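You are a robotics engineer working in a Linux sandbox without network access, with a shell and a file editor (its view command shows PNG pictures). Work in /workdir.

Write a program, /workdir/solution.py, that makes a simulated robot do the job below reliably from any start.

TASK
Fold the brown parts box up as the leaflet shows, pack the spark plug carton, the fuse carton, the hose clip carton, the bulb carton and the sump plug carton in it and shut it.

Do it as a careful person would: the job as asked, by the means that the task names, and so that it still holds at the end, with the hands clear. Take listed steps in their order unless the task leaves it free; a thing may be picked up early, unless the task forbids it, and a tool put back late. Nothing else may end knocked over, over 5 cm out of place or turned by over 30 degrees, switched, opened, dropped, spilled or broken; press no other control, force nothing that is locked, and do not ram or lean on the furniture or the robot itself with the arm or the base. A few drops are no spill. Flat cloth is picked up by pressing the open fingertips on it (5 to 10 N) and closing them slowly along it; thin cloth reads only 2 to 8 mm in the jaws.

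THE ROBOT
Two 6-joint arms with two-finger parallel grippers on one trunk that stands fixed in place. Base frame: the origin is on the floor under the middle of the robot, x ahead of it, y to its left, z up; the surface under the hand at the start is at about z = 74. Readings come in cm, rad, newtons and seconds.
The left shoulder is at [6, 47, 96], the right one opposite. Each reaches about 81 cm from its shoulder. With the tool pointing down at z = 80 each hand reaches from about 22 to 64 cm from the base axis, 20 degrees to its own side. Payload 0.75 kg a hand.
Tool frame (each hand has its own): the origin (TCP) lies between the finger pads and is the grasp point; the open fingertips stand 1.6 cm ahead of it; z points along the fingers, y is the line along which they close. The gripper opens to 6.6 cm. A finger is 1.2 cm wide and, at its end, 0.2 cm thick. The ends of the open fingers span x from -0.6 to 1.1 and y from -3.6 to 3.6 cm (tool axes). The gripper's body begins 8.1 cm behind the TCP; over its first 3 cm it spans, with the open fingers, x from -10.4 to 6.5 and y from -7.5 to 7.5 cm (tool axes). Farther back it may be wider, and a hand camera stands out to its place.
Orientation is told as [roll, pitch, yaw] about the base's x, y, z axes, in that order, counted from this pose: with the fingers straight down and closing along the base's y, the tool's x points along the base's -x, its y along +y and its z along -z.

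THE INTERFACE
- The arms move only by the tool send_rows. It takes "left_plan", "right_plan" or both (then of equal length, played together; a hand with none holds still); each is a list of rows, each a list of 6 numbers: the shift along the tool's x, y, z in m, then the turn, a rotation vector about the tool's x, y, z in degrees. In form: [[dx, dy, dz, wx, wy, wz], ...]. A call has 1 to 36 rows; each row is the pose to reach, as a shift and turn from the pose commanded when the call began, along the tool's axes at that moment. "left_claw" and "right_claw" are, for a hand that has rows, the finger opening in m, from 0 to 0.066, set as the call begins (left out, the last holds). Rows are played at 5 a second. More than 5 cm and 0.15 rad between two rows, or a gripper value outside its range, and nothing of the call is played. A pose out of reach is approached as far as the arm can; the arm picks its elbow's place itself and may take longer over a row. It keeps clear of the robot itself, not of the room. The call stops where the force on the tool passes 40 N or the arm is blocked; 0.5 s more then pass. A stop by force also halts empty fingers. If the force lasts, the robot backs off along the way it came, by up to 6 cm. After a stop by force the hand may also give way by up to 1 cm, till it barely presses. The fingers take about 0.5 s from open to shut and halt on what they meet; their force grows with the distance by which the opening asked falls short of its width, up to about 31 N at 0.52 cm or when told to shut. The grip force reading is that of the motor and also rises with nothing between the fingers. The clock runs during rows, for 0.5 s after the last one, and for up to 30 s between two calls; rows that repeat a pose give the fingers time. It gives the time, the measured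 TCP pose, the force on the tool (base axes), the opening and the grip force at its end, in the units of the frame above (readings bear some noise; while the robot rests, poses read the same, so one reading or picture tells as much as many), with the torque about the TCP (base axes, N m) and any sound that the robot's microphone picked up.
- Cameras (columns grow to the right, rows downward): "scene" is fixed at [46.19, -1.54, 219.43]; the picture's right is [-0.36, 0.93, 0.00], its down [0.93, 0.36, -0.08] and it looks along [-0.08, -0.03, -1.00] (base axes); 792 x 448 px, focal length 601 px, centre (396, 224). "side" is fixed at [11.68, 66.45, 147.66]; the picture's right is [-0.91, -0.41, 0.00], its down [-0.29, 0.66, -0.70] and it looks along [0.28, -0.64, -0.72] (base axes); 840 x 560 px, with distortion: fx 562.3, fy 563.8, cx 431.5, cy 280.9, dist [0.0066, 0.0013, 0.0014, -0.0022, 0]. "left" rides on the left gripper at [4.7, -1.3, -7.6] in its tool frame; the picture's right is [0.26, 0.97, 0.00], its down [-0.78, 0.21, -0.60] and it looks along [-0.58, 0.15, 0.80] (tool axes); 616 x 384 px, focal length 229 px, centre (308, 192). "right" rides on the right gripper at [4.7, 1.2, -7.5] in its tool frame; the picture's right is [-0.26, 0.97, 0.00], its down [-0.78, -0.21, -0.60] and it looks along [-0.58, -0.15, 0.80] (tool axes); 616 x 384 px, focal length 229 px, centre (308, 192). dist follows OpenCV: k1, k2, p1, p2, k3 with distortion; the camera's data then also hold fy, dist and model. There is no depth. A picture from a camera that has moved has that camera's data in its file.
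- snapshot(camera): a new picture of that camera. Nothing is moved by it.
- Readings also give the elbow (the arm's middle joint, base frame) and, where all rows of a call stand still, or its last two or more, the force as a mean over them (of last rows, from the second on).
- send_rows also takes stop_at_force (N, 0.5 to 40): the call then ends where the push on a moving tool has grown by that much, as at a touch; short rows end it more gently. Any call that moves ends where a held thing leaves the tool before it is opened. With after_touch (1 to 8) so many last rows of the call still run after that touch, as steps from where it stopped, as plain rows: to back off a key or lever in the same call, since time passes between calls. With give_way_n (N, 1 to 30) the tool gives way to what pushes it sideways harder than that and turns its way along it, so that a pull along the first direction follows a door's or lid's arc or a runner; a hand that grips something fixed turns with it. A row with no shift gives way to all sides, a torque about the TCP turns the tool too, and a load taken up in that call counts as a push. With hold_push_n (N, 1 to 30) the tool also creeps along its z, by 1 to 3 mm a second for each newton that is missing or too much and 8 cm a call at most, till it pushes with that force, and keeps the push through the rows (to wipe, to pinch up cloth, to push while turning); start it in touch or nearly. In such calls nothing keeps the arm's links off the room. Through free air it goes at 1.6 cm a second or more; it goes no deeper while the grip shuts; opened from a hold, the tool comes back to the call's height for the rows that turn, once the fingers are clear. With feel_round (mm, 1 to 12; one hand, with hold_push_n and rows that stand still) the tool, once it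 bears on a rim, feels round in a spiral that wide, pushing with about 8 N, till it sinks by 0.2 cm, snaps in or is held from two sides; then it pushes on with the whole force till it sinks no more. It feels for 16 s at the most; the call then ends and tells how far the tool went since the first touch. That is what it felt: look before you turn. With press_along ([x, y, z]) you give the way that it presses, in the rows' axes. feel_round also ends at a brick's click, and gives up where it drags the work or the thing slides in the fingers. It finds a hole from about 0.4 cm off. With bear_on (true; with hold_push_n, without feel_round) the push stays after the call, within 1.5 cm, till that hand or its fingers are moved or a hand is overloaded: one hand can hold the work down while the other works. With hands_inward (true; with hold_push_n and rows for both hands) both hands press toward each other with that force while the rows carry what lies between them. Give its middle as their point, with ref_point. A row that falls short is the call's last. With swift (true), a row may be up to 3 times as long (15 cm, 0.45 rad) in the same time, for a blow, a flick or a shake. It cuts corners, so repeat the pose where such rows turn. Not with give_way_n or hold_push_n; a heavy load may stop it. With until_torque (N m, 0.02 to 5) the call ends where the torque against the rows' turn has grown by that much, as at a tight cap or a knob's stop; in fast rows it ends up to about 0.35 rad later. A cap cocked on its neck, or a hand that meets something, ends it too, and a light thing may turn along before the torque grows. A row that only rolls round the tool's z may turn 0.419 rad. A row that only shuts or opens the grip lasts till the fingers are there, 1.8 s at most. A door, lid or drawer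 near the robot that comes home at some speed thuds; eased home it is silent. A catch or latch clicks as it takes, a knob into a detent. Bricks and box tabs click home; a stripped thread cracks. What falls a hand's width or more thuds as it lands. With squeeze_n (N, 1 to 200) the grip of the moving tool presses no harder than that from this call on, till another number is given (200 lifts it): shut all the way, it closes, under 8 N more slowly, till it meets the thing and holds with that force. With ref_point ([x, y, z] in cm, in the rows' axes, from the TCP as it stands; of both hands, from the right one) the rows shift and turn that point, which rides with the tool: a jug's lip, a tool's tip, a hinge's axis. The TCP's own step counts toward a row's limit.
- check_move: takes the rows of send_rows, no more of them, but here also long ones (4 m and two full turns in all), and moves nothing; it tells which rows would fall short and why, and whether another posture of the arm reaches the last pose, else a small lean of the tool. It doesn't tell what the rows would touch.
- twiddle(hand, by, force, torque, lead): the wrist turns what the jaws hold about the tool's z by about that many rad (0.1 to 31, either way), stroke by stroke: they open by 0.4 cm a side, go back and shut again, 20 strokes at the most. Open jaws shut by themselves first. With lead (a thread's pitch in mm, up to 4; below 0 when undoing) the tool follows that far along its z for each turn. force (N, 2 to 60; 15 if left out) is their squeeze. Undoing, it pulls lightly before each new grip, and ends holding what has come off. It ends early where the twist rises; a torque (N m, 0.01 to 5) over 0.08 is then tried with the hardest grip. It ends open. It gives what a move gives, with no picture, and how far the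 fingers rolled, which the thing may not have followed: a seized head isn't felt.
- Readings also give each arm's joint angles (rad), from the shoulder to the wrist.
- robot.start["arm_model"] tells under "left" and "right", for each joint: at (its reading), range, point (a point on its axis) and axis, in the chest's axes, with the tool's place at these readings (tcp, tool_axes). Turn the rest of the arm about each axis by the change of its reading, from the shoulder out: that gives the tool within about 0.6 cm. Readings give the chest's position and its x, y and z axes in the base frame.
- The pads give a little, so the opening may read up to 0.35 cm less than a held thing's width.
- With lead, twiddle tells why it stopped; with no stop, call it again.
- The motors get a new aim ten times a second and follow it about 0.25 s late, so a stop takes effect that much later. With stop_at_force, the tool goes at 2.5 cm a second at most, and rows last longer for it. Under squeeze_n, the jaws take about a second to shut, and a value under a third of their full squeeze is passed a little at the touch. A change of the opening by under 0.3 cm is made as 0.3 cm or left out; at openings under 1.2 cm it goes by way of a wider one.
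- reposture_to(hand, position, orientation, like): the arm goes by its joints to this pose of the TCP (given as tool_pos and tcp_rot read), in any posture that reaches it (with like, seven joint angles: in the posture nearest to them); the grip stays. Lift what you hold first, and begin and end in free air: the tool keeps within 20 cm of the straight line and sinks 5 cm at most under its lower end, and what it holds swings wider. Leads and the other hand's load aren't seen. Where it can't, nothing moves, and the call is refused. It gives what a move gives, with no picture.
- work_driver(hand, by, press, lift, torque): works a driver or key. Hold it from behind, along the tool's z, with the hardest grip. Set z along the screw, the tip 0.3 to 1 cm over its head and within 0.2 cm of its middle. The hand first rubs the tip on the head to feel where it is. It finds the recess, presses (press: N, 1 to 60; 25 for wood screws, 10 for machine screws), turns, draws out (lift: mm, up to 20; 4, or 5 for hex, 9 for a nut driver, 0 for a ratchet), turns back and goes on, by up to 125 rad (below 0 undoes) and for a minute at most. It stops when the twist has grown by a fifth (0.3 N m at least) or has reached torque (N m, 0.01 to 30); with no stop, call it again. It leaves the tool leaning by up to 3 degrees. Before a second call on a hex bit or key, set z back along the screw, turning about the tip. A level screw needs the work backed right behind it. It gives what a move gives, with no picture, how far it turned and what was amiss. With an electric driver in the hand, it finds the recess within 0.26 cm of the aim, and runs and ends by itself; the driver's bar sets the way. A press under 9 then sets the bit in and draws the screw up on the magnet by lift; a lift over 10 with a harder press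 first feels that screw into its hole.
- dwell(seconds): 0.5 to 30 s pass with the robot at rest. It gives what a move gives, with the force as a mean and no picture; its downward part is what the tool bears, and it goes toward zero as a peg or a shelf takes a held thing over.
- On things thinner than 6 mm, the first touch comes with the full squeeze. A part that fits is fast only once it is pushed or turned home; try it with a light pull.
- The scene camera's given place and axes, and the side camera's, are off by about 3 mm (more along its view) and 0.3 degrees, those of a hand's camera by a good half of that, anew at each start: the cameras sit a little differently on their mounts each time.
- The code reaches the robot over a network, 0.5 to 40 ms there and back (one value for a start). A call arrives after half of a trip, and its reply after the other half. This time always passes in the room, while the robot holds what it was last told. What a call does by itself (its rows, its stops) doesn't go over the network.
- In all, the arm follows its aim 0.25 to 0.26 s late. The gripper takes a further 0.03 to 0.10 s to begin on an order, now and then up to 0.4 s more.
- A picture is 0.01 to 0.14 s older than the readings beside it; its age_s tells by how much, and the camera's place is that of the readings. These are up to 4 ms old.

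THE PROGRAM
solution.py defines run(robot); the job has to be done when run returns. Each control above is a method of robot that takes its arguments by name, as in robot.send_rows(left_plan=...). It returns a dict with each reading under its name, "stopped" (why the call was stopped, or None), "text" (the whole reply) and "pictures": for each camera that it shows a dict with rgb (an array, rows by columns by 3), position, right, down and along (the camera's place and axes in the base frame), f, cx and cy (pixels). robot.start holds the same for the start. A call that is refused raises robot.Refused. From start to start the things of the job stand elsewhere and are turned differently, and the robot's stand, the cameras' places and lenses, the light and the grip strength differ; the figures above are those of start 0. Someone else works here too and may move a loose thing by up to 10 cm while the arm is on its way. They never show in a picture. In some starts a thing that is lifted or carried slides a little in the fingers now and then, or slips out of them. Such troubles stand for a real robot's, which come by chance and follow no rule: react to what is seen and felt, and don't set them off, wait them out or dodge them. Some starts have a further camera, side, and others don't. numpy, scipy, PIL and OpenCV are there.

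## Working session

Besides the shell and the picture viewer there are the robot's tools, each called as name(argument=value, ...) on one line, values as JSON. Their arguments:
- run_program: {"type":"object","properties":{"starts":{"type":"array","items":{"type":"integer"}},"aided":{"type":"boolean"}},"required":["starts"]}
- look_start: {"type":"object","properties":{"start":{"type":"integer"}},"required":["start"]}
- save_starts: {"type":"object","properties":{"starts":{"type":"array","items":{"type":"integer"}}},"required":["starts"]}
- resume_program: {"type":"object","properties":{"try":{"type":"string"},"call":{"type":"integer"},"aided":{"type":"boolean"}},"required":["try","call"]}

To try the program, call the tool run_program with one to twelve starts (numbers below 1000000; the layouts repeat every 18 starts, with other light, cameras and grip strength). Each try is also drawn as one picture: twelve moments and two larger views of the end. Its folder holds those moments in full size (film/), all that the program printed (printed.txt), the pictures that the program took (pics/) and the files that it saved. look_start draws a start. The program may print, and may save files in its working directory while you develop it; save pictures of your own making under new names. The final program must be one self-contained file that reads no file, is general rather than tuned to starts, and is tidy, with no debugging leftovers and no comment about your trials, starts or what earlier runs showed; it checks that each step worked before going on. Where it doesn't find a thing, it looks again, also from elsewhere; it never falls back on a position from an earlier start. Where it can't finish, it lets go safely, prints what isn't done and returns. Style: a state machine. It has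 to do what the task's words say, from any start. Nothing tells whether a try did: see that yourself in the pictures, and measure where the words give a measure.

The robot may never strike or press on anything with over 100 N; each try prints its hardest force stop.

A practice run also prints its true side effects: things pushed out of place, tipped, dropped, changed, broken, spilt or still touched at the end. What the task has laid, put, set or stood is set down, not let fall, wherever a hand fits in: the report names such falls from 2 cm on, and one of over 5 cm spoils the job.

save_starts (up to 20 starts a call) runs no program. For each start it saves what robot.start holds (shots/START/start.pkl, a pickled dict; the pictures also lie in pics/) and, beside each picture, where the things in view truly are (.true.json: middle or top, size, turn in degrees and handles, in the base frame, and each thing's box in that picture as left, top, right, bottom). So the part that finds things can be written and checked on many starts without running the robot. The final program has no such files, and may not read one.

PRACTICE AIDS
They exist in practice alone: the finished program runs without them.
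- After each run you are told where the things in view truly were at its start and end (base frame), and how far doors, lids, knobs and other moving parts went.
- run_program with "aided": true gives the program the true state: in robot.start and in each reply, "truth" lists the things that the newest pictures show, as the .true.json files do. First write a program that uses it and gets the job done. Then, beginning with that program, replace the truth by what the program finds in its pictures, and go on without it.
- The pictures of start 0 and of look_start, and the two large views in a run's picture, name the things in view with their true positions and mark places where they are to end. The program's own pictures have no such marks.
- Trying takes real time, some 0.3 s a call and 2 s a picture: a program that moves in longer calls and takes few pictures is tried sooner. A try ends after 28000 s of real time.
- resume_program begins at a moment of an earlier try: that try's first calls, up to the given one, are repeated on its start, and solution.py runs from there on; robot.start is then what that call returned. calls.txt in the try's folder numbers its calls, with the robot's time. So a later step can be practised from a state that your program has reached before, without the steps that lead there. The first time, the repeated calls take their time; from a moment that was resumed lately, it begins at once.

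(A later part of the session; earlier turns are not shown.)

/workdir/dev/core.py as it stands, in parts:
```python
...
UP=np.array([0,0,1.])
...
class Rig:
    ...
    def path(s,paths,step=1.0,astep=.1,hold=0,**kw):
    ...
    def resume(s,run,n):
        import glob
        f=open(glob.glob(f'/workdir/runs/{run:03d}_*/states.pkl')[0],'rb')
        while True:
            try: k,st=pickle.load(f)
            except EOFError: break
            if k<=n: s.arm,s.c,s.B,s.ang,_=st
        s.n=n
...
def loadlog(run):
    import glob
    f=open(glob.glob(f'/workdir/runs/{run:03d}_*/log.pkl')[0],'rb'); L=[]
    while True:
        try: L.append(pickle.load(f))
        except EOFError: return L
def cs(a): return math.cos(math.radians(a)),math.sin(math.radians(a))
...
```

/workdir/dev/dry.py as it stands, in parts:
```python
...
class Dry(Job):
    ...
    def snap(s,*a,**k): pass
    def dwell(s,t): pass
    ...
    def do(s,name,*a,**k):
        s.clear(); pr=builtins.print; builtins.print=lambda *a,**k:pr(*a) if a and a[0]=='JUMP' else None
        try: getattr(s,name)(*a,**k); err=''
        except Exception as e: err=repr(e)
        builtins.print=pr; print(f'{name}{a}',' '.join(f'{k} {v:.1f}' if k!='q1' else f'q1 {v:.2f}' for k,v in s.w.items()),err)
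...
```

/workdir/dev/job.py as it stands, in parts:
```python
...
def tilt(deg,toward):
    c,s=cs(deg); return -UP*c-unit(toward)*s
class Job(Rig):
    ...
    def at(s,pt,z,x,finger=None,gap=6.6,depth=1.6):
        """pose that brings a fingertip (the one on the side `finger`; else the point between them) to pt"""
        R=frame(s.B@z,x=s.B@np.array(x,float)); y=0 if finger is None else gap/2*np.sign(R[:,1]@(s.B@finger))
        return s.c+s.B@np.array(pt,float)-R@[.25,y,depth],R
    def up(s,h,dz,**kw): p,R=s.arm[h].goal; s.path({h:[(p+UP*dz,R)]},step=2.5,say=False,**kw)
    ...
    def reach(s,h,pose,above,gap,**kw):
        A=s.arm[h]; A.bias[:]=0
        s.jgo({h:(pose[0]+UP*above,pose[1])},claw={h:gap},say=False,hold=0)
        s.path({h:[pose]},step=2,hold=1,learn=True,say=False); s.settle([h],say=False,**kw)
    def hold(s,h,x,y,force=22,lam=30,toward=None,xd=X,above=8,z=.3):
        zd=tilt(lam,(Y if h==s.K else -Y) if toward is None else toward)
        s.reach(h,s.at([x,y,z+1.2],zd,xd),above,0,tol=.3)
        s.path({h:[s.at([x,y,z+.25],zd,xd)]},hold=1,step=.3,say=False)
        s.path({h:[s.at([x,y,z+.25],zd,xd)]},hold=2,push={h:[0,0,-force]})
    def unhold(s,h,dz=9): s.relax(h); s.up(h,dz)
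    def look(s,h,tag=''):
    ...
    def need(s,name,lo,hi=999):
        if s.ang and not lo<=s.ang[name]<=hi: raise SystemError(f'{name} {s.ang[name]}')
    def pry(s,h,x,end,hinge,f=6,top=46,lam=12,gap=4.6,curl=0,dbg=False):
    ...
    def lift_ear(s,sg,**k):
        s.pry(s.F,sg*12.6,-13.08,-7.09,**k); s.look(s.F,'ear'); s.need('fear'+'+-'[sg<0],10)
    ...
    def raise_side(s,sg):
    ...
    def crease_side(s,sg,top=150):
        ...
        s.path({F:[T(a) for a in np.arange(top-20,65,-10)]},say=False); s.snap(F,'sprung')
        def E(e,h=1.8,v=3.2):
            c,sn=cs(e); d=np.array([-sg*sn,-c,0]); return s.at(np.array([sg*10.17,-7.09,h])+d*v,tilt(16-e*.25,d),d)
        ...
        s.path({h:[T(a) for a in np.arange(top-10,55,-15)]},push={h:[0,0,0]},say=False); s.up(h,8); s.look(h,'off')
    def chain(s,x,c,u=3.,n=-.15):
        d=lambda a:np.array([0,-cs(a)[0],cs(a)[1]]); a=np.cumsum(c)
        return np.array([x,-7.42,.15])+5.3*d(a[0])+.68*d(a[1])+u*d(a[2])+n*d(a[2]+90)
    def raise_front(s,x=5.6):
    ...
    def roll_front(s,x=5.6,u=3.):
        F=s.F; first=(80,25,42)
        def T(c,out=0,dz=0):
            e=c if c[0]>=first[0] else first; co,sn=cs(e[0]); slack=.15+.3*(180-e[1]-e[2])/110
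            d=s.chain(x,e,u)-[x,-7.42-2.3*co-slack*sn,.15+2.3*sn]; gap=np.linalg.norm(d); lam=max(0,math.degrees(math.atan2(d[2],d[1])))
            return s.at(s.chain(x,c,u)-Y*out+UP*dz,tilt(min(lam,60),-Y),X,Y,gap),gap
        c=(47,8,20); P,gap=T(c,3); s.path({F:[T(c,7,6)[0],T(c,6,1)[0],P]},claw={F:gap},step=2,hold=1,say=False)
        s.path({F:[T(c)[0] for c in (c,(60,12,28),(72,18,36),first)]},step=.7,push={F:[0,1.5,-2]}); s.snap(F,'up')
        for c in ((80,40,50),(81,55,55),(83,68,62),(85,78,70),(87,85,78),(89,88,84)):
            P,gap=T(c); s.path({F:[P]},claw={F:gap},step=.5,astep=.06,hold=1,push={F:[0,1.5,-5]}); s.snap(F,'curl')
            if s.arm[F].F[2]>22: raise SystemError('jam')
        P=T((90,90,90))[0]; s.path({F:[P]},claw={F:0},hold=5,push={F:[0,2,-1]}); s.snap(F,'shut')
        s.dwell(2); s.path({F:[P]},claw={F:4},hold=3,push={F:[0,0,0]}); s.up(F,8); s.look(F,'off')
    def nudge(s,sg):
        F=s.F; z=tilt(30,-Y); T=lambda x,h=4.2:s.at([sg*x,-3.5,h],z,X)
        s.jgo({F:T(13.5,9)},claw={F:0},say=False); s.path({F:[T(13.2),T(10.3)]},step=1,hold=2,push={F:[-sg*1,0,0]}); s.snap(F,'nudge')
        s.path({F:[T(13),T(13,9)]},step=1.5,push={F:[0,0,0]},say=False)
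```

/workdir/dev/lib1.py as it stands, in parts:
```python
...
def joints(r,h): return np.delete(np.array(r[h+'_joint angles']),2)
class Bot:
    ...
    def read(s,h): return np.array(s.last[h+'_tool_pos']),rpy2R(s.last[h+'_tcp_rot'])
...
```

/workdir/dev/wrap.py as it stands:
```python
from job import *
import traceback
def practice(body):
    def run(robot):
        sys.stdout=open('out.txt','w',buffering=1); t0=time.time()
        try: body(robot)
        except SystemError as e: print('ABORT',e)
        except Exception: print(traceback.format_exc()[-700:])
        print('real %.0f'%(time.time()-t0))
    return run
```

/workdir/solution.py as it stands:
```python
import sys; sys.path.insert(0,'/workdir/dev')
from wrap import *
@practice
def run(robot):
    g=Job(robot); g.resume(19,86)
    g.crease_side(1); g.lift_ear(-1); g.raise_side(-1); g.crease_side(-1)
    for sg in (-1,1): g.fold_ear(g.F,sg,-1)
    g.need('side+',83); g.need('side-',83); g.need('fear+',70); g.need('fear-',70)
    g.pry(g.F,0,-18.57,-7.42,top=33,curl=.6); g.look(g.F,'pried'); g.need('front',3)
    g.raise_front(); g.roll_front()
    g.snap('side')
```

```bash
cd /workdir; cat dev/lib1.py; cat dev/vis1.py; cat dev/coll.py; cat dev/dry.py; cat dev/show.py
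```

```text
import numpy as np, cv2, math, os, pickle, time, json
from scipy.spatial.transform import Rotation as Rot
np.set_printoptions(suppress=True,precision=2,linewidth=200)
R0=np.diag([-1.,1.,-1.])
HANDS=('left','right')
SH={'left':np.array([6,47,96.]),'right':np.array([6,-47,96.])}
LIM=np.array([[-3.054,3.054],[-1.815,1.222],[0.035,3.107],[-3.054,3.054],[-1.833,2.199],[-3.054,3.054]])
def rpy2R(r): return Rot.from_euler('xyz',r).as_matrix()@R0
def unit(v): v=np.array(v,float); return v/np.linalg.norm(v)
def rotv(v,deg): return Rot.from_rotvec(unit(v)*np.radians(deg)).as_matrix()
def Rz(a): c,s=math.cos(a),math.sin(a); return np.array([[c,-s,0],[s,c,0],[0,0,1]])
def Ry(a): c,s=math.cos(a),math.sin(a); return np.array([[c,0,s],[0,1,0],[-s,0,c]])
def Rx(a): c,s=math.cos(a),math.sin(a); return np.array([[1,0,0],[0,c,-s],[0,s,c]])
def frame(z,x=None,y=None):
    z=unit(z)
    if x is not None: x=unit(np.array(x)-z*(z@x)); y=np.cross(z,x)
    else: y=unit(np.array(y)-z*(z@y)); x=np.cross(y,z)
    return np.column_stack([x,y,z])
def fk(h,q):
    g=-1 if h=='left' else 1
    R=Rz(g*q[0])@Ry(q[1]); e=SH[h]+R@[5.955,0,30]; R=R@Ry(q[2]); w=e+R@[0,0,30]
    R=R@Rz(g*q[3])@Ry(q[4])@Rz(g*q[5])
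    return w+R[:,2]*19.97,R,e,w
def ik(h,p,R,near=None):
    g=-1 if h=='left' else 1
    w=np.array(p)-R[:,2]*19.97-SH[h]; a=math.atan2(w[1],w[0]); r=math.hypot(w[0],w[1]); d=np.linalg.norm(w)
    L1=math.hypot(5.955,30); o=math.atan2(5.955,30); c=(d*d-L1*L1-900)/(2*L1*30)
    if abs(c)>1: return None
    b=math.acos(c); q2=b+o; q1=math.atan2(r,w[2])-math.atan2(30*math.sin(b),L1+30*math.cos(b))-o
    M=(Rz(a)@Ry(q1+q2)).T@R
    q4=math.acos(np.clip(M[2,2],-1,1)); q3=math.atan2(M[1,2],M[0,2]); q5=math.atan2(M[2,1],-M[2,0])
    wrap=lambda x:(x+np.pi)%(2*np.pi)-np.pi
    c=[np.array([g*a,q1,q2,g*q3,q4,g*q5]),np.array([g*a,q1,q2,g*wrap(q3+np.pi),-q4,g*wrap(q5+np.pi)])]
    if near is None: return c[0]
    return min(c,key=lambda q:np.abs(q-near).sum())
def joints(r,h): return np.delete(np.array(r[h+'_joint angles']),2)
class Bot:
    def __init__(s,robot):
        s.r=robot; s.last=robot.start; s.log=[]
        s.cmd={h:s.read(h) for h in HANDS}
    def read(s,h): return np.array(s.last[h+'_tool_pos']),rpy2R(s.last[h+'_tcp_rot'])
    def snap(s,cam,tag=''):
        r=s.r.snapshot(camera=cam)
        s.log.append(dict(tag=tag,cam=cam,pic=r['pictures'][cam],truth=r.get('truth'),state={k:v for k,v in s.last.items() if k not in('pictures','truth')}))
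        pickle.dump(s.log,open('log.pkl','wb'))
        return r
    def go(s,goals,step=3.0,astep=0.12,claw=None,hold=0,**kw):
        n=1
        for h,(p,R) in goals.items():
            p0,Ra=s.cmd[h]
            n=max(n,math.ceil(np.linalg.norm(np.array(p)-p0)/step),math.ceil(Rot.from_matrix(Ra.T@R).magnitude()/astep))
        assert n+hold<=36
        a={}
        for h,(p,R) in goals.items():
            q=ik(h,p,R); assert q is not None,('reach',h,p)
            p0,Ra=s.cmd[h]; d=Ra.T@(np.array(p)-p0)/100; w=Rot.from_matrix(Ra.T@R).as_rotvec(degrees=True)
            a[h+'_plan']=[[float(x) for x in np.r_[d,w]*min(k,n)/n] for k in range(1,n+1+hold)]
            s.cmd[h]=(np.array(p,float),R)
        for h,c in (claw or {}).items(): a[h+'_claw']=c/100
        s.last=s.r.send_rows(**a,**kw)
        for h in goals:
            p,R=s.read(h)
            print(h,'t',s.last['clock'],'cmd',s.cmd[h][0],'err',p-s.cmd[h][0],Rot.from_matrix(R@s.cmd[h][1].T).as_rotvec(degrees=True),'F',s.last[h+'_ft_force'],'gap',s.last[h+'_finger_gap'],s.last['stopped'])
        extra=[l for l in s.last['text'].split('\n') if not l.startswith(('left','right','chest','clock'))]
        if extra: print('   ',extra)
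        return s.last
from lib1 import *
TH=0.3
def mirror(p): return [(-x,y) for x,y in p][::-1]
def whole(p): return p+mirror(p)
def _panels():
    P={}
    P['floor']=(None,None,None,whole([(10.17,-7.42),(10.17,7.42)]))
    P['front']=('floor',(0,-7.42),(-1,0),whole([(10.2,-12.72),(10.2,-7.42)]))
    P['top']=('front',(0,-12.72),(-1,0),whole([(9.85,-13.4),(9.85,-12.72)]))
    P['inner']=('top',(0,-13.4),(-1,0),whole([(3.8,-18.57),(4.0,-18.87),(7.2,-18.87),(7.4,-18.57),(9.62,-18.57),(9.85,-13.4)]))
    P['back']=('floor',(0,7.42),(1,0),whole([(10.2,7.42),(10.2,12.69)]))
    P['lid']=('back',(0,12.69),(1,0),whole([(9.75,12.69),(9.75,26.49)]))
    P['flap']=('lid',(0,26.49),(1,0),whole([(9.2,26.49),(8.05,31.0)]))
    for s,g in (('+',1),('-',-1)):
        m=(lambda p:p) if g>0 else mirror
        P['side'+s]=('floor',(g*10.17,0),(0,-g),m([(10.17,-7.09),(15.48,-7.09),(15.48,7.09),(10.17,7.09)]))
        P['fear'+s]=('side'+s,(0,-7.09),(-1,0),m([(10.48,-13.08),(14.25,-13.08),(15.27,-11.15),(15.27,-7.09),(10.48,-7.09)]))
        P['bear'+s]=('side'+s,(0,7.09),(1,0),m([(10.48,7.09),(15.27,7.09),(15.27,11.15),(14.25,13.08),(10.48,13.08)]))
        P['wing'+s]=('lid',(g*9.69,0),(0,-g),m([(9.69,13.25),(10.64,13.5),(11.3,13.95),(12.19,14.85),(13.3,16.5),(14.2,18.2),(14.2,24.15),(9.69,25.95)]))
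    return {n:dict(parent=a,at=None if b is None else np.array([*b,TH/2]),axis=None if c is None else np.array([*c,0.]),poly=np.array(d)) for n,(a,b,c,d) in P.items()}
PANELS=_panels(); NAMES=list(PANELS)
TRUE={'front':'front wall','top':'wall top','inner':'inner wall','back':'back wall','lid':'lid','flap':'lid flap','side+':'right side','side-':'left side','fear+':'right front ear','fear-':'left front ear','bear+':'right back ear','bear-':'left back ear','wing+':'right lid wing','wing-':'left lid wing'}
def frames(ang):
    F={}
    for n,p in PANELS.items():
        if p['parent'] is None: F[n]=(np.eye(3),np.zeros(3)); continue
        R,t=F[p['parent']]; a=math.radians(ang.get(n,0)); H=Rx(a*p['axis'][0]) if p['axis'][0] else Ry(a*p['axis'][1])
        F[n]=(R@H,t+R@(p['at']-H@p['at']))
    return F
def _samples(step=0.5):
    I,P,T=[],[],[]
    for i,n in enumerate(NAMES):
        poly=PANELS[n]['poly']
        for a,b in zip(poly,np.roll(poly,-1,0)):
            L=np.linalg.norm(b-a); k=int(L/step)
            for j in range(k): I.append(i);P.append(a+(b-a)*(j+.5)/k);T.append((b-a)/L)
    for g in (1,-1):
        for x in np.arange(4.1,7.3,.5):
            I+=[0,0];P+=[(g*x,-6.56),(g*x,-7.08)];T+=[(1,0),(-1,0)]
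    P=np.c_[np.array(P),np.full(len(I),TH/2)];T=np.c_[np.array(T),np.zeros(len(I))]
    return np.array(I),P,T,np.c_[T[:,1],-T[:,0],T[:,2]]
SI,SP,ST,SO=_samples()
def inpoly(poly,p):
    a=poly[None];b=np.roll(poly,-1,0)[None];x=p[:,0,None];y=p[:,1,None]
    with np.errstate(all='ignore'):
        return (((a[...,1]>y)!=(b[...,1]>y))&(x<a[...,0]+(y-a[...,1])*(b[...,0]-a[...,0])/(b[...,1]-a[...,1]))).sum(1)%2==1
def cast(F,eye,P,skip=None):
    """distance ratio to, and index of, the first panel on the rays eye->P"""
    best=np.full(len(P),np.inf);who=np.full(len(P),-1)
    for i,n in enumerate(NAMES):
        R,t=F[n];e=R.T@(eye-t);d=(P-eye)@R
        with np.errstate(all='ignore'): s=(TH/2-e[2])/d[:,2]
        q=e[:2]+s[:,None]*d[:,:2]
        ok=(s>0)&(s<best)&inpoly(PANELS[n]['poly'],q)
        if i==0: ok&=~((abs(abs(q[:,0])-5.6)<1.8)&(abs(q[:,1]+6.82)<.26))
        if skip is not None: ok&=skip!=i
        best[ok]=s[ok];who[ok]=i
    return best,who
class View:
    def __init__(s,pic):
        s.pic=pic; s.p=np.array(pic['position'],float); M=np.column_stack([pic['right'],pic['down'],pic['along']]); s.R=Rot.from_matrix(M).as_matrix()
        im=cv2.GaussianBlur(pic['rgb'].astype(np.float32),(0,0),.6); s.sum=im.sum(2); s.d=im[...,0]-im[...,2]; s.c=s.d/(s.sum+40)
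    def px(s,C):
        k=s.pic; z=np.maximum(C[...,2],.5); x=C[...,0]/z;y=C[...,1]/z
        if 'dist' in k:
            k1,k2,p1,p2,k3=k['dist'];r=x*x+y*y;g=1+r*(k1+r*(k2+r*k3))
            x,y=x*g+2*p1*x*y+p2*(r+2*x*x),y*g+p1*(r+2*y*y)+2*p2*x*y
        return np.stack([x*k['f']+k['cx']-.5,y*k.get('fy',k['f'])+k['cy']-.5],-1)
    def get(s,im,uv): return cv2.remap(im,uv[...,0].astype(np.float32),uv[...,1].astype(np.float32),cv2.INTER_LINEAR,borderMode=cv2.BORDER_CONSTANT,borderValue=0)
def place(F,idx,P,vec=False):
    R=np.array([F[n][0] for n in NAMES])[idx]; out=np.einsum('nij,nj->ni',R,P)
    return out if vec else out+np.array([F[n][1] for n in NAMES])[idx]
def outline(v,F,eye,R):
    """visible silhouette samples; eye,R = camera in the box frame"""
    P=place(F,SI,SP);O=place(F,SI,SO,1);T=place(F,SI,ST,1);N=np.cross(O,T)
    m=np.cross(T,P-eye);m/=np.linalg.norm(m,axis=1)[:,None];m*=np.sign((m*O).sum(1))[:,None]
    side=np.sign((m*N).sum(1)); loc=SP+np.c_[0*side,0*side,side*TH/2*.6]; P=place(F,SI,loc)
    C=(P-eye)@R; uv=v.px(C); h,w=v.c.shape
    ok=(C[:,2]>2)&(uv[:,0]>3)&(uv[:,0]<w-4)&(uv[:,1]>3)&(uv[:,1]<h-4)
    k=np.flatnonzero(ok)
    s,_=cast(F,eye,P[k],SI[k]); k=k[s>1-.6/C[k,2]]
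    s,who=cast(F,eye,P[k]+m[k]*.2); _,who2=cast(F,eye,P[k]+m[k]*.38); k=k[(who<0)&(who2<0)]
    t=v.px((P[k]+T[k]*.05-eye)@R)-uv[k]; n=np.c_[t[:,1],-t[:,0]]; n/=np.linalg.norm(n,axis=1)[:,None]+1e-9
    n*=np.sign(((v.px((P[k]+m[k]*.05-eye)@R)-uv[k])*n).sum(1))[:,None]
    return k,loc[k],uv[k],n
def search(v,uv,n,rng):
    t=np.arange(-rng-4,rng+4.01,.5); g=uv[:,None]+n[:,None]*t[None,:,None]
    c=v.get(v.c,g);d=v.get(v.d,g)
    ok=(c[:,2:-14]>.09)&(np.minimum(c[:,12:-4],c[:,15:-1])<-.035)
    e=np.where(ok,d[:,6:-10]-d[:,10:-6],0); tt=t[8:-8]
    pk=(e>8)&(e>=np.roll(e,1,1))&(e>=np.roll(e,-1,1))
    j=np.argmax(pk*e*np.exp(-(tt/rng)**2),1); i=np.arange(len(j)); good=pk[i,j]
    w=e[i[:,None],np.clip(j[:,None]+np.arange(-2,3),0,len(tt)-1)].clip(0)**2
    return good,tt[j]+.5*(w@np.arange(-2,3))/(w.sum(1)+1e-9)
def fit_cam(v,ang,eye,R,pivot,sp=1.0,sr=5.0,ranges=(40,30,20,12,8,5,4,3)):
    F=frames(ang); x=np.zeros(6); sig=np.r_[[sp]*3,[np.radians(sr)]*3]
    def cam(x):
        D=Rot.from_rotvec(x[3:]).as_matrix(); return pivot+D@(eye-pivot)+x[:3],D@R
    for rng in ranges:
        e,Rc=cam(x); k,loc,uv,n=outline(v,F,e,Rc)
        if len(k)<10: return None
        g,t=search(v,uv,n,rng)
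        if g.sum()<10: return None
        P=place(F,SI[k][g],loc[g]);n=n[g];tgt=uv[g]+n*t[g,None]
        def res(x):
            e,Rc=cam(x); return ((v.px((P-e)@Rc)-tgt)*n).sum(1)
        for it in range(4):
            r=res(x);J=np.stack([(res(x+d)-r)/1e-4 for d in np.eye(6)*1e-4],1)
            sc=max(.7,rng/6);w=1/(1+(r/sc)**2)/sc**2/4
            H=J.T@(J*w[:,None])+np.diag(sig**-2); x=x-np.linalg.solve(H,J.T@(w*r)+x/sig**2)
    r=res(x)
    return dict(x=x,cam=cam(x),n=int((abs(r)<1.5).sum()),tot=len(k),rms=float(np.sqrt(np.mean(r[abs(r)<1.5]**2))),H=H)
def truth_box(truth):
    T={t['name']:t for t in (truth['things'] if isinstance(truth,dict) else truth)}
    b=T.get('brown parts box')
    ang={n:T['brown parts box '+m]['now'] for n,m in TRUE.items() if 'brown parts box '+m in T}
    return b,ang,T
from core import *
from scipy.spatial.distance import cdist
def grid(x,y,z,step=1.2):
    a=[np.linspace(l,h,max(2,int((h-l)/step)+2)) for l,h in (x,y,z)]
    return np.stack(np.meshgrid(*a),-1).reshape(-1,3)
BODY=np.vstack([grid((-1.5,2),(-7.5,7.5),(-10,-7.2)),grid((2,6.8),(-2.6,2.6),(-10,-7.2)),grid((-11.2,-6.5),(-2.2,2.2),(-13.3,-9)),grid((-6.5,-2),(-1.5,1.5),(-15,-12)),grid((-3,3),(-3,3),(-22,-10),2)])
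def finger(gap,g):
    P=[]
    for t in np.r_[0,.5,1:8.9:.78]:
        w=min(.6+.32*t,2.7) if t<7 else 1.8
        P+=[(.25+a*w,g*(gap/2+.07*t+b*min(.2+.43*t,2.4)),1.6-t) for a in (-1,0,1) for b in (0,1)]
    return np.array(P)
def hand(p,R,gap,fingers=True): return p+(np.vstack([BODY,finger(gap,1),finger(gap,-1)]) if fingers else BODY)@R.T
def report(g,poses,tag=''):
    out=tag; P={}
    for h,(p,R,gap) in poses.items():
        A=g.arm[h]
        try: q=A.solve(p,R,np.array([.9,.3,1.2,0,1.2,0])); w=fk(h,q)[3]; out+=f' | {h[0]} q {np.round(q,1)} reach {np.linalg.norm(w-SH[h]):.0f}'
        except Exception as e: out+=' | '+str(e)
        P[h]=hand(p,R,gap); b=hand(p,R,gap,False)
        out+=f' low {b[:,2].min()-74:.1f} plat {np.hypot((P[h][:,0]-18).clip(0),(P[h][:,2]-83.3).clip(0)).min():.1f} X {P[h][:,0].max():.0f}'
    if len(P)==2: out+=f' | apart {cdist(*P.values()).min():.1f}'
    print(out)
class Fake:
    start=pickle.load(open('/workdir/shots/2/start.pkl','rb'))
from job import *
from coll import hand,cdist,Fake
import job,builtins
class Dry(Job):
    def __init__(s,c=(39.5,4),yaw=180,state=None):
        Rig.__init__(s,Fake); s.load('/workdir/runs/007_start2/cal.state'); s.c=np.array([*c,74.]); s.B=Rz(np.radians(yaw)); s.clear()
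        if state: s.resume(*state)
    def clear(s): s.w=dict(apart=99,low=99,plat=99,leaf=0,q1=0,roll=0,q4=9,wall=99)
    def snap(s,*a,**k): pass
    def dwell(s,t): pass
    def keep(s): pass
    def need(s,*a): pass
    def settle(s,*a,**k): pass
    def play(s,Q,claw=None,push=None,**kw):
        n=max(map(len,Q.values())); w=s.w
        for h,c in (claw or {}).items(): s.arm[h].gap=c
        for k in range(n):
            for h,q in Q.items():
                A=s.arm[h]; q=q[min(k,len(q)-1)]
                if abs(q-A.qd).max()>.5: print('JUMP',h,A.qd,q)
                A.q=A.qd=q; w['q1']=max(w['q1'],q[1]); w['roll']=max(w['roll'],abs(q[5])); w['q4']=min(w['q4'],abs(q[4]))
            P={h:hand(*A.pose,A.gap) for h,A in s.arm.items()}; w['apart']=min(w['apart'],cdist(*P.values()).min())
            for h in Q:
                b=hand(*s.arm[h].pose,0,False); p=P[h]; w['low']=min(w['low'],b[:,2].min()-74)
                w['plat']=min(w['plat'],np.hypot((p[:,0]-18).clip(0),(p[:,2]-83.3).clip(0)).min()); w['leaf']=max(w['leaf'],(p[:,0]-.8*(p[:,2]-74)).max())
                l=abs((b-s.c)@s.B); w['wall']=min(w['wall'],np.linalg.norm((l-[10.3,7.6,5.6]).clip(0),axis=1).min())
    def do(s,name,*a,**k):
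        s.clear(); pr=builtins.print; builtins.print=lambda *a,**k:pr(*a) if a and a[0]=='JUMP' else None
        try: getattr(s,name)(*a,**k); err=''
        except Exception as e: err=repr(e)
        builtins.print=pr; print(f'{name}{a}',' '.join(f'{k} {v:.1f}' if k!='q1' else f'q1 {v:.2f}' for k,v in s.w.items()),err)
if __name__=='__main__':
    g=Dry(); g.do('hold',g.K,0,2.5)
    for sg in (1,-1): g.do('lift_ear',sg); g.do('raise_side',sg); g.do('crease_side',sg)
    for sg in (-1,1): g.do('fold_ear',g.F,sg,-1)
import sys; sys.path.insert(0,'/workdir/dev')
from core import *
L=[l for l in loadlog(int(sys.argv[1])) if l['tag'] not in('cal','start')]
if len(sys.argv)>2 and sys.argv[2]!='-': L=[l for l in L if any(str(l['n'])==a or l['tag']==a or l['cam']==a for a in sys.argv[2].split(','))]
W=int(sys.argv[3]) if len(sys.argv)>3 else 480; H=W*3//4; ims=[]
for l in L:
    im=l['pic']['rgb'][:,:,::-1]
    if l['cam'] in HANDS: im=im[::-1,::-1][:,52:-52]
    else:
        v=View(l['pic']); c=np.array([38,0,80.]); u=v.px((c-v.p)@v.R); r=30*l['pic']['f']/np.linalg.norm(c-v.p)
        im=cv2.getRectSubPix(np.ascontiguousarray(im),(int(2*r),int(1.5*r)),(float(u[0]),float(u[1])))
    im=cv2.resize(im,(W,H),interpolation=cv2.INTER_CUBIC); im=(255*(im/255.)**.7).astype(np.uint8)
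    cv2.putText(im,f"{l['n']} {l['tag']}",(4,16),0,.55,(0,255,255),2); ims.append(im)
k=min(len(ims),1920//W)
while len(ims)%k: ims.append(ims[0]*0)
cv2.imwrite('/workdir/dev/v.png',np.vstack([np.hstack(ims[i:i+k]) for i in range(0,len(ims),k)]))
```

View /workdir/start0/pics/000_scene.png

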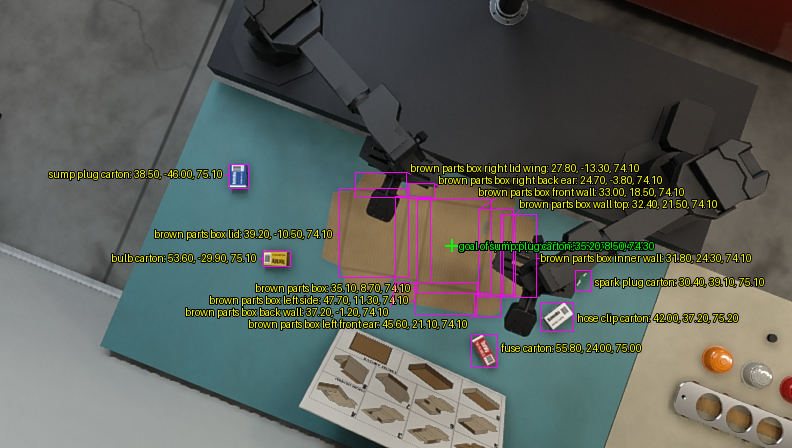

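```bash
cd /workdir; ls runs/027_start2 runs/027_start2/film; cat runs/027_start2/out.txt; cat runs/019_start2/out.txt; python dev/show.py 27 - 480
```

```text
runs/027_start2:
calls.txt
data.pkl
film
film.png
log.pkl
out.txt
pics
printed.txt
solution.py
states.pkl

runs/027_start2/film:
00_135s.png
01_142s.png
02_142s.png
03_154s.png
04_164s.png
05_164s.png
06_173s.png
07_173s.png
08_182s.png
09_193s.png
10_193s.png
11_193s.png
(88) l 6.7 -2.8 4.4 off -0.30 -0.25 -0.04 F 3 -2 1 g6.6
[92] creased 40.0 3.9 179 0 side+=152 fear+=-49 bear+=-49
[95] sprung  side+=90 fear+=-22 bear+=-24
(98) l 6.9 -7.7 1.7 off -0.03 -0.30 -0.10 F -2 -1 1 g1.5
[99] turned 40.6 3.8 169 0 side+=34 fear+=137 bear+=-2
[102] off  side+=36 fear+=72
    fit 30 189 0.62 40.11 4.34 74.12 173.7
[115] ear  
    fit 11 77 0.95 40.02 3.26 73.60 178.3
ABORT fear- 0.3
real 92
(42) l 12.6 -11.4 0.7 off 0.04 -0.07 0.03 F 2 -5 7 g4.7
(43) l 12.9 -10.5 0.7 off 0.28 0.30 0.07 F 1 -9 5 g4.7
(44) l 13.0 -10.4 1.1 off 0.36 0.40 -0.08 F -0 -8 -1 g4.8
(45) l 13.0 -10.3 2.3 off 0.36 0.36 -0.06 F -1 -5 -2 g4.7
  held 4.5
[46] pry left 40.0 3.9 74.1 179 0 fear+=15.1
(47) l 13.0 -9.7 3.7 off 0.36 0.29 -0.09 F -1 -3 0 g4.7
  held 2.6
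[48] pry left 40.0 3.9 74.1 179 0 fear+=30.1
(51) l 12.6 -11.5 0.7 off 0.04 -0.13 0.03 F 3 -4 7 g4.7
(52) l 13.1 -10.2 0.9 off 0.48 0.64 0.25 F 1 -7 0 g4.7
(53) l 13.0 -10.1 1.4 off 0.43 0.73 0.18 F -0 -4 -2 g4.7
(54) l 13.1 -9.8 2.4 off 0.51 0.86 0.09 F -0 -3 -2 g4.7
  held 2.2
[55] pry left 40.0 3.9 74.1 179 0 fear+=25.4
(58) l 12.6 -11.4 0.7 off -0.02 -0.10 0.07 F 1 -4 4 g4.7
(59) l 13.0 -10.0 0.9 off 0.41 0.82 0.25 F 2 -5 2 g4.7
(60) l 13.1 -9.9 1.4 off 0.45 0.92 0.22 F -0 -4 -1 g4.7
(61) l 13.2 -9.6 2.6 off 0.65 1.01 0.19 F 1 -0 -3 g4.7
  held -0.5
[62] pry left 40.0 3.9 74.1 179 0 fear+=27.9
(65) l 12.6 -11.5 0.7 off 0.04 -0.14 0.06 F 3 -4 7 g4.7
(66) l 13.1 -10.0 0.8 off 0.48 0.81 0.14 F 1 -4 1 g4.7
(67) l 13.1 -9.9 1.4 off 0.49 0.95 0.18 F -0 -3 -2 g4.7
(68) l 13.3 -9.6 2.5 off 0.65 1.04 0.15 F -1 -1 -2 g4.7
  held 0.2
[69] pry left 40.0 3.9 74.1 179 0 fear+=27.6
[72] ear left 40.0 3.9 74.1 179 0 fear+=11.5
(74) l 13.8 -9.5 2.1 off -0.10 -0.37 -0.19 F 2 -4 1 g4.7
(77) l 13.7 -7.8 1.2 off -0.14 0.06 0.10 F 2 -4 8 g0.2
(78) l 13.5 -7.8 1.8 off 0.07 0.05 -0.18 F 2 4 -6 g0.2
(79) l 12.5 -8.0 2.9 off -0.01 -0.07 -0.01 F 5 -0 -3 g0.2
(80) l 11.0 -8.4 3.6 off -0.28 -0.18 0.17 F 6 2 -3 g0.2
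(81) l 10.0 -8.8 3.6 off -0.27 -0.36 0.06 F 7 -2 2 g0.2
(82) l 9.6 -8.7 3.5 off -0.00 -0.39 -0.01 F 4 -6 6 g0.2
[84] raised left 40.0 3.9 74.1 179 0 side+=107.7 fear+=-20.6
(88) l 6.7 -2.8 4.4 off -0.29 -0.28 -0.03 F 4 -1 0 g6.6
(89) l 5.3 -2.9 4.1 off -0.40 -0.35 -0.09 F 3 -1 1 g6.6
   a110 f3.0 e-0.41
(90) l 4.2 -2.8 3.7 off -0.28 -0.26 0.08 F 4 -3 3 g6.6
   a130 f2.0 e-0.16
(91) l 3.8 -2.6 3.1 off 0.11 -0.08 0.27 F 6 -4 8 g6.6
   a146 f1.4 e0.29
(92) l 3.8 -2.6 3.0 off 0.06 -0.05 0.18 F 5 -2 7 g6.6
   a146 f2.9 e0.19
(93) l 3.7 -2.6 2.9 off -0.01 -0.09 0.10 F 5 -3 8 g6.6
   a146 f3.9 e0.08
[95] creased left 40.0 3.9 74.1 179 0 side+=141.7 fear+=-17.0 bear+=-14.5
[99] off left 40.0 3.9 74.1 179 0 side+=84.0 fear+=-2.7
(105) l -12.6 -11.4 0.7 off 0.04 -0.06 0.02 F 4 -3 2 g4.6
(106) l -12.3 -10.6 0.8 off 0.25 0.25 0.08 F 2 -13 4 g4.7
(107) l -12.4 -10.5 1.1 off 0.20 0.32 -0.06 F -1 -10 -2 g4.7
(108) l -12.5 -10.3 2.4 off 0.14 0.34 0.05 F -1 -8 0 g4.7
  held 7.3
[109] pry left 40.0 3.8 74.1 179 0 side+=84.0 fear-=16.3
(110) l -12.5 -9.4 4.3 off 0.14 0.58 0.42 F -2 -7 2 g4.7
  held 7.0
[111] pry left 40.0 3.8 74.1 179 0 side+=84.0 fear-=35.2
(112) l -12.4 -8.6 5.2 off 0.24 0.42 0.14 F -1 -6 4 g4.7
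  held 6.9
[113] pry left 40.0 3.8 74.1 179 0 side+=84.0 fear-=47.8
[116] ear left 40.0 3.8 74.1 179 0 side+=84.0 fear-=20.2
(118) l -14.0 -9.2 2.4 off -0.13 -0.08 0.04 F 3 -1 0 g4.6
(121) l -14.0 -7.8 1.2 off -0.16 0.06 0.15 F 5 -2 3 g0.2
(122) l -13.7 -7.8 1.9 off -0.27 0.06 -0.11 F -8 2 -6 g0.2
(123) l -12.8 -7.9 2.9 off -0.23 0.05 -0.04 F -9 1 -5 g0.2
(124) l -11.4 -8.2 3.5 off -0.09 0.03 0.03 F -7 0 -2 g0.2
(125) l -10.3 -8.4 3.5 off 0.02 -0.00 -0.04 F -7 0 -2 g0.2
(126) l -9.7 -8.4 3.5 off -0.10 -0.06 -0.05 F -5 1 -2 g0.2
[128] raised left 40.0 3.8 74.1 179 0 side+=84.0 side-=106.9 fear-=-21.2
    fit 24 255 0.27 40.24 4.13 73.85 178.6
(132) l -6.7 -2.1 4.3 off 0.31 0.37 -0.12 F -5 2 -1 g6.6
(133) l -5.5 -2.2 4.1 off 0.22 0.31 -0.09 F -6 2 -2 g6.6
   a110 f3.0 e-0.24
(134) l -4.5 -2.3 3.8 off 0.02 0.21 0.20 F -6 2 -1 g6.6
   a130 f2.5 e0.11
(135) l -4.2 -2.3 3.5 off -0.44 0.22 0.69 F -5 1 6 g6.6
   a146 f2.8 e0.82
(136) l -4.0 -2.3 3.4 off -0.32 0.22 0.56 F -7 3 3 g6.6
   a146 f5.2 e0.64
(137) l -3.9 -2.3 3.2 off -0.18 0.18 0.43 F -7 1 4 g6.6
   a146 f7.1 e0.46
(138) l -3.8 -2.3 3.2 off -0.08 0.20 0.38 F -9 2 5 g6.6
   a146 f8.5 e0.36
(139) l -3.8 -2.4 3.1 off -0.04 0.15 0.31 F -10 1 6 g6.6
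   a146 f9.6 e0.28
[141] creased left 40.0 3.8 74.1 179 0 side+=83.9 side-=146.0 fear-=-27.4 bear-=-26.8
[145] off left 40.0 3.8 74.1 179 0 side+=83.9 side-=86.6 fear-=-3.3 bear-=-11.5
(149) l -5.2 -7.3 2.1 off 0.15 0.35 0.06 F 2 -2 1 g0.0
[150] 90 left 40.0 3.8 74.1 179 0 side+=83.9 side-=91.6 fear-=88.6 bear-=-11.5
(151) l -5.7 -4.9 2.2 off 0.03 0.27 0.19 F 3 -1 1 g0.0
   a120 f1.5 e-0.21
(152) l -6.5 -3.7 2.0 off 0.12 0.09 -0.05 F 3 -3 1 g0.0
   a140 f0.0 e0.03
[154] creased left 40.0 3.8 74.1 179 0 side+=83.9 side-=83.1 fear-=136.1 bear-=-11.5
[157] off left 40.0 3.8 74.1 179 0 side+=83.9 side-=82.8 fear-=80.3 bear-=-11.5
(160) l 5.8 -7.7 1.9 off 0.39 0.02 -0.13 F 1 -2 1 g0.0
[161] 90 left 40.0 3.8 74.1 179 0 side+=90.8 side-=82.8 fear+=85.5 bear-=-11.5
(162) l 6.2 -5.0 1.9 off 0.52 0.19 -0.10 F 2 -3 1 g0.0
   a120 f1.5 e-0.43
(163) l 6.8 -3.9 1.9 off 0.13 -0.08 -0.13 F 0 -2 1 g0.0
   a140 f0.6 e-0.05
[165] creased left 40.0 3.8 74.1 179 0 side+=79.0 side-=82.8 fear+=142.5 fear-=80.2 bear-=-11.5
[168] off left 40.0 3.8 74.1 179 0 side+=79.0 side-=82.8 fear+=84.3 fear-=80.2 bear-=-11.5
[169]  scene 40.0 3.8 74.1 179 0 side+=79.0 side-=82.8 fear+=84.3 fear-=80.2 bear-=-11.5
[170]  side 40.0 3.8 74.1 179 0 side+=79.0 side-=82.8 fear+=84.3 fear-=80.2 bear-=-11.5
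real 488
```

View /workdir/dev/v.png

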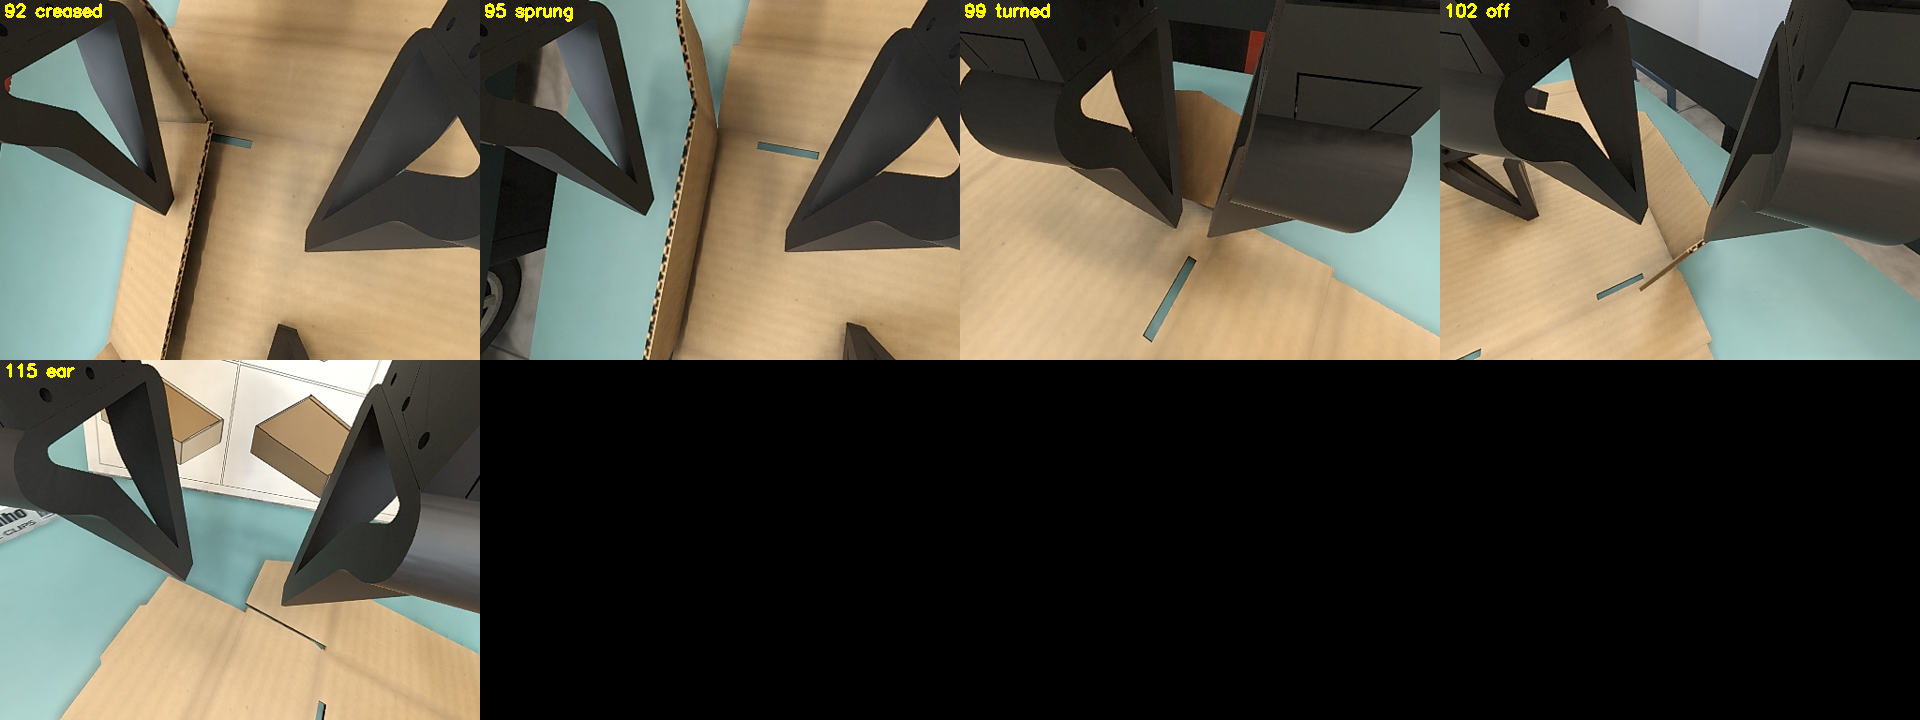

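```bash
cd /workdir/dev; python -c "
from core import *
for l in loadlog(27):
    p,R=l['pose']['left']; B=Rz(np.radians(179)); print(l['n'],l['tag'],'x',B.T@R[:,0],'z',B.T@R[:,2],'q',joints(l['state'],'left'))
"; cat ../runs/022_start2/out.txt | tail -40; cat ../runs/022_start2/solution.py
```

```text
92 creased x [-0.01  0.79  0.61] z [ 0.    0.61 -0.79] q [0.72 0.63 1.85 1.18 0.53 1.24]
95 sprung x [0.   0.79 0.62] z [ 0.    0.62 -0.79] q [0.82 0.52 2.   1.31 0.46 1.16]
99 turned x [-0.99 -0.08  0.09] z [-0.08 -0.01 -1.  ] q [ 0.96  0.59  1.73 -0.13  0.78 -2.06]
102 off x [-0.77 -0.63 -0.06] z [ 0.05  0.04 -1.  ] q [ 0.88  0.41  1.72  0.05  1.01 -1.65]
115 ear x [ 1. -0. -0.] z [-0.    0.2  -0.98] q [0.52 0.84 1.13 0.18 1.09 0.4 ]
(192) l 5.5 -14.5 5.1 off -0.07 -0.25 -0.04 F 5 -5 3 g0.2
[193] grip 40.0 3.8 179 0 front=28 top=8 inner=8 side+=79 side-=83 fear+=84 fear-=80 bear-=-12
(194) l 5.4 -7.2 8.9 off -0.16 0.07 0.30 F -1 -4 2 g0.2
[196] up  front=86 top=6 inner=6 side-=81 fear+=88 fear-=89
(197) l 5.4 -9.4 7.5 off -0.15 0.12 0.39 F 0 -5 8 g0.2
[199] over  front=52 top=19 inner=44 fear+=84 fear-=80
[202] off  front=47 top=8 inner=22
    fit 116 219 0.38 39.93 3.88 74.26 178.9
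ABORT top 7.5
real 74
import sys; sys.path.insert(0,'/workdir/dev')
from wrap import *
@practice
def run(robot):
    g=Job(robot); g.resume(20,186)
    g.raise_front(); g.need('top',12); g.roll_front()
    g.snap('side')
```

```bash
cd /workdir/dev; python - <<'E'
s=open('job.py').read()
a=s.index("        def E(e,h=1.8,v=3.2):"); b=s.index("    def chain(")
s=s[:a]+'''        s.up(F,8); s.look(F,'off')
    def turn_ear(s,h,sg,end,flip,first=-12,top=151):
        def E(e,z=3.3,v=4.7):
            c,sn=cs(e); d=np.array([-sg*sn,end*c,0]); return s.at(np.array([sg*10.17,end*7.09,z])+d*v,-UP,d*flip)
        s.reach(h,E(first),6,5.5,tol=.2); s.path({h:[E(first)]},claw={h:0},hold=4)
        s.path({h:[E(e) for e in np.r_[first+10:top:10,top]]},step=.8,astep=.11,hold=1); s.dwell(9); s.snap(h,'creased')
        s.path({h:[E(e) for e in np.r_[top-10:90:-10,88]]},step=.8,astep=.11,hold=1,say=False); s.path({h:[E(88)]},claw={h:2},hold=2,say=False); s.up(h,7); s.look(h,'off')
'''+s[b:]
open('job.py','w').write(s)
E
cat > t.py <<'E'
from dry import *
g=Dry(state=(27,95)); g.do('up',g.F,8)
for sg,flip,k in ((1,-1,(-5,3)),(-1,1,(4,3)),(-1,1,(0,4)),(-1,1,(0,2.5))):
    g.do('unhold',g.K); g.do('hold',g.K,*k); g.do('turn_ear',g.F,sg,-1,flip)
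E
python t.py
```

```text
up('left', 8) apart 3.9 low 7.4 plat 6.9 leaf 30.8 q1 0.46 roll 1.6 q4 0.5 wall 6.6 
unhold('right',) apart 3.7 low 4.4 plat 15.2 leaf 44.3 q1 0.87 roll 0.6 q4 0.6 wall 1.8 
hold('right', -5, 3) apart 6.1 low 4.4 plat 18.9 leaf 49.3 q1 0.97 roll 0.6 q4 0.8 wall 2.1 
turn_ear('left', 1, -1, -1) apart 0.4 low 12.1 plat 4.4 leaf 35.1 q1 0.67 roll 2.7 q4 0.6 wall 6.5 
unhold('right',) apart 5.4 low 4.4 plat 20.2 leaf 49.3 q1 0.97 roll 0.6 q4 0.8 wall 2.1 
hold('right', 4, 3) apart 0.7 low 4.4 plat 11.2 leaf 40.3 q1 0.79 roll 0.6 q4 0.5 wall 2.1 
turn_ear('left', -1, -1, 1) apart 2.7 low 12.1 plat 14.7 leaf 51.7 q1 1.04 roll 1.8 q4 1.1 wall 6.5 
unhold('right',) apart 5.8 low 4.4 plat 11.2 leaf 40.3 q1 0.79 roll 0.6 q4 0.5 wall 2.1 
hold('right', 0, 4) apart 2.4 low 4.4 plat 14.8 leaf 44.3 q1 0.84 roll 0.6 q4 0.6 wall 2.6 
turn_ear('left', -1, -1, 1) apart 0.8 low 12.1 plat 20.9 leaf 51.7 q1 1.04 roll 1.8 q4 1.1 wall 6.5 
unhold('right',) apart 2.4 low 4.4 plat 15.2 leaf 44.3 q1 0.84 roll 0.5 q4 0.6 wall 2.6 
hold('right', 0, 2.5) apart 1.7 low 4.4 plat 15.2 leaf 44.3 q1 0.87 roll 0.6 q4 0.6 wall 1.9 
turn_ear('left', -1, -1, 1) apart 0.2 low 12.1 plat 20.9 leaf 51.7 q1 1.04 roll 1.8 q4 1.1 wall 6.5 
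```

```bash
cd /workdir/dev; cat > t.py <<'E'
from dry import *
for k in ((0,10),(0,12),(0,15)):
    g=Dry(state=(27,95)); g.do('up',g.F,8); g.do('park',[g.F])
    g.do('unhold',g.K); g.do('hold',g.K,*k)
    for sg,flip in ((-1,1),(1,-1)): g.do('turn_ear',g.F,sg,-1,flip)
E
python t.py | grep turn
```

```text
turn_ear('left', -1, -1, 1) apart 5.7 low 12.1 plat 20.2 leaf 51.7 q1 1.04 roll 1.8 q4 1.1 wall 6.5 
turn_ear('left', 1, -1, -1) apart 1.8 low 12.1 plat 4.4 leaf 39.4 q1 0.71 roll 2.7 q4 0.8 wall 6.5 
turn_ear('left', -1, -1, 1) apart 7.4 low 12.1 plat 20.2 leaf 51.7 q1 1.04 roll 1.8 q4 1.1 wall 6.5 
turn_ear('left', 1, -1, -1) apart 3.3 low 12.1 plat 4.4 leaf 39.4 q1 0.71 roll 2.7 q4 0.8 wall 6.5 
turn_ear('left', -1, -1, 1) apart 10.2 low 12.1 plat 20.2 leaf 51.7 q1 1.04 roll 1.8 q4 1.1 wall 6.5 
turn_ear('left', 1, -1, -1) apart 5.8 low 12.1 plat 4.4 leaf 39.4 q1 0.71 roll 2.7 q4 0.8 wall 6.5 
```

```bash
cd /workdir; cat > solution.py <<'E'
import sys; sys.path.insert(0,'/workdir/dev')
from wrap import *
@practice
def run(robot):
    g=Job(robot); g.resume(27,95); F,K=g.F,g.K
    g.up(F,8); g.lift_ear(-1); g.raise_side(-1); g.crease_side(-1)
    g.unhold(K); g.hold(K,0,15)
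    for sg in (-1,1): g.turn_ear(F,sg,-1,-sg)
    g.need('side+',83); g.need('side-',83); g.need('fear+',78); g.need('fear-',78)
    g.reach(F,g.at([0,-19,9],tilt(12,-Y),X),3,4.6); g.unhold(K); g.hold(K,0,2.5)
    g.pry(g.F,0,-18.57,-7.42,top=36,curl=.85); g.look(g.F,'pried'); g.need('front',3)
    g.raise_front(); g.roll_front()
    g.snap('side')
E
```

```text
(no output)
```

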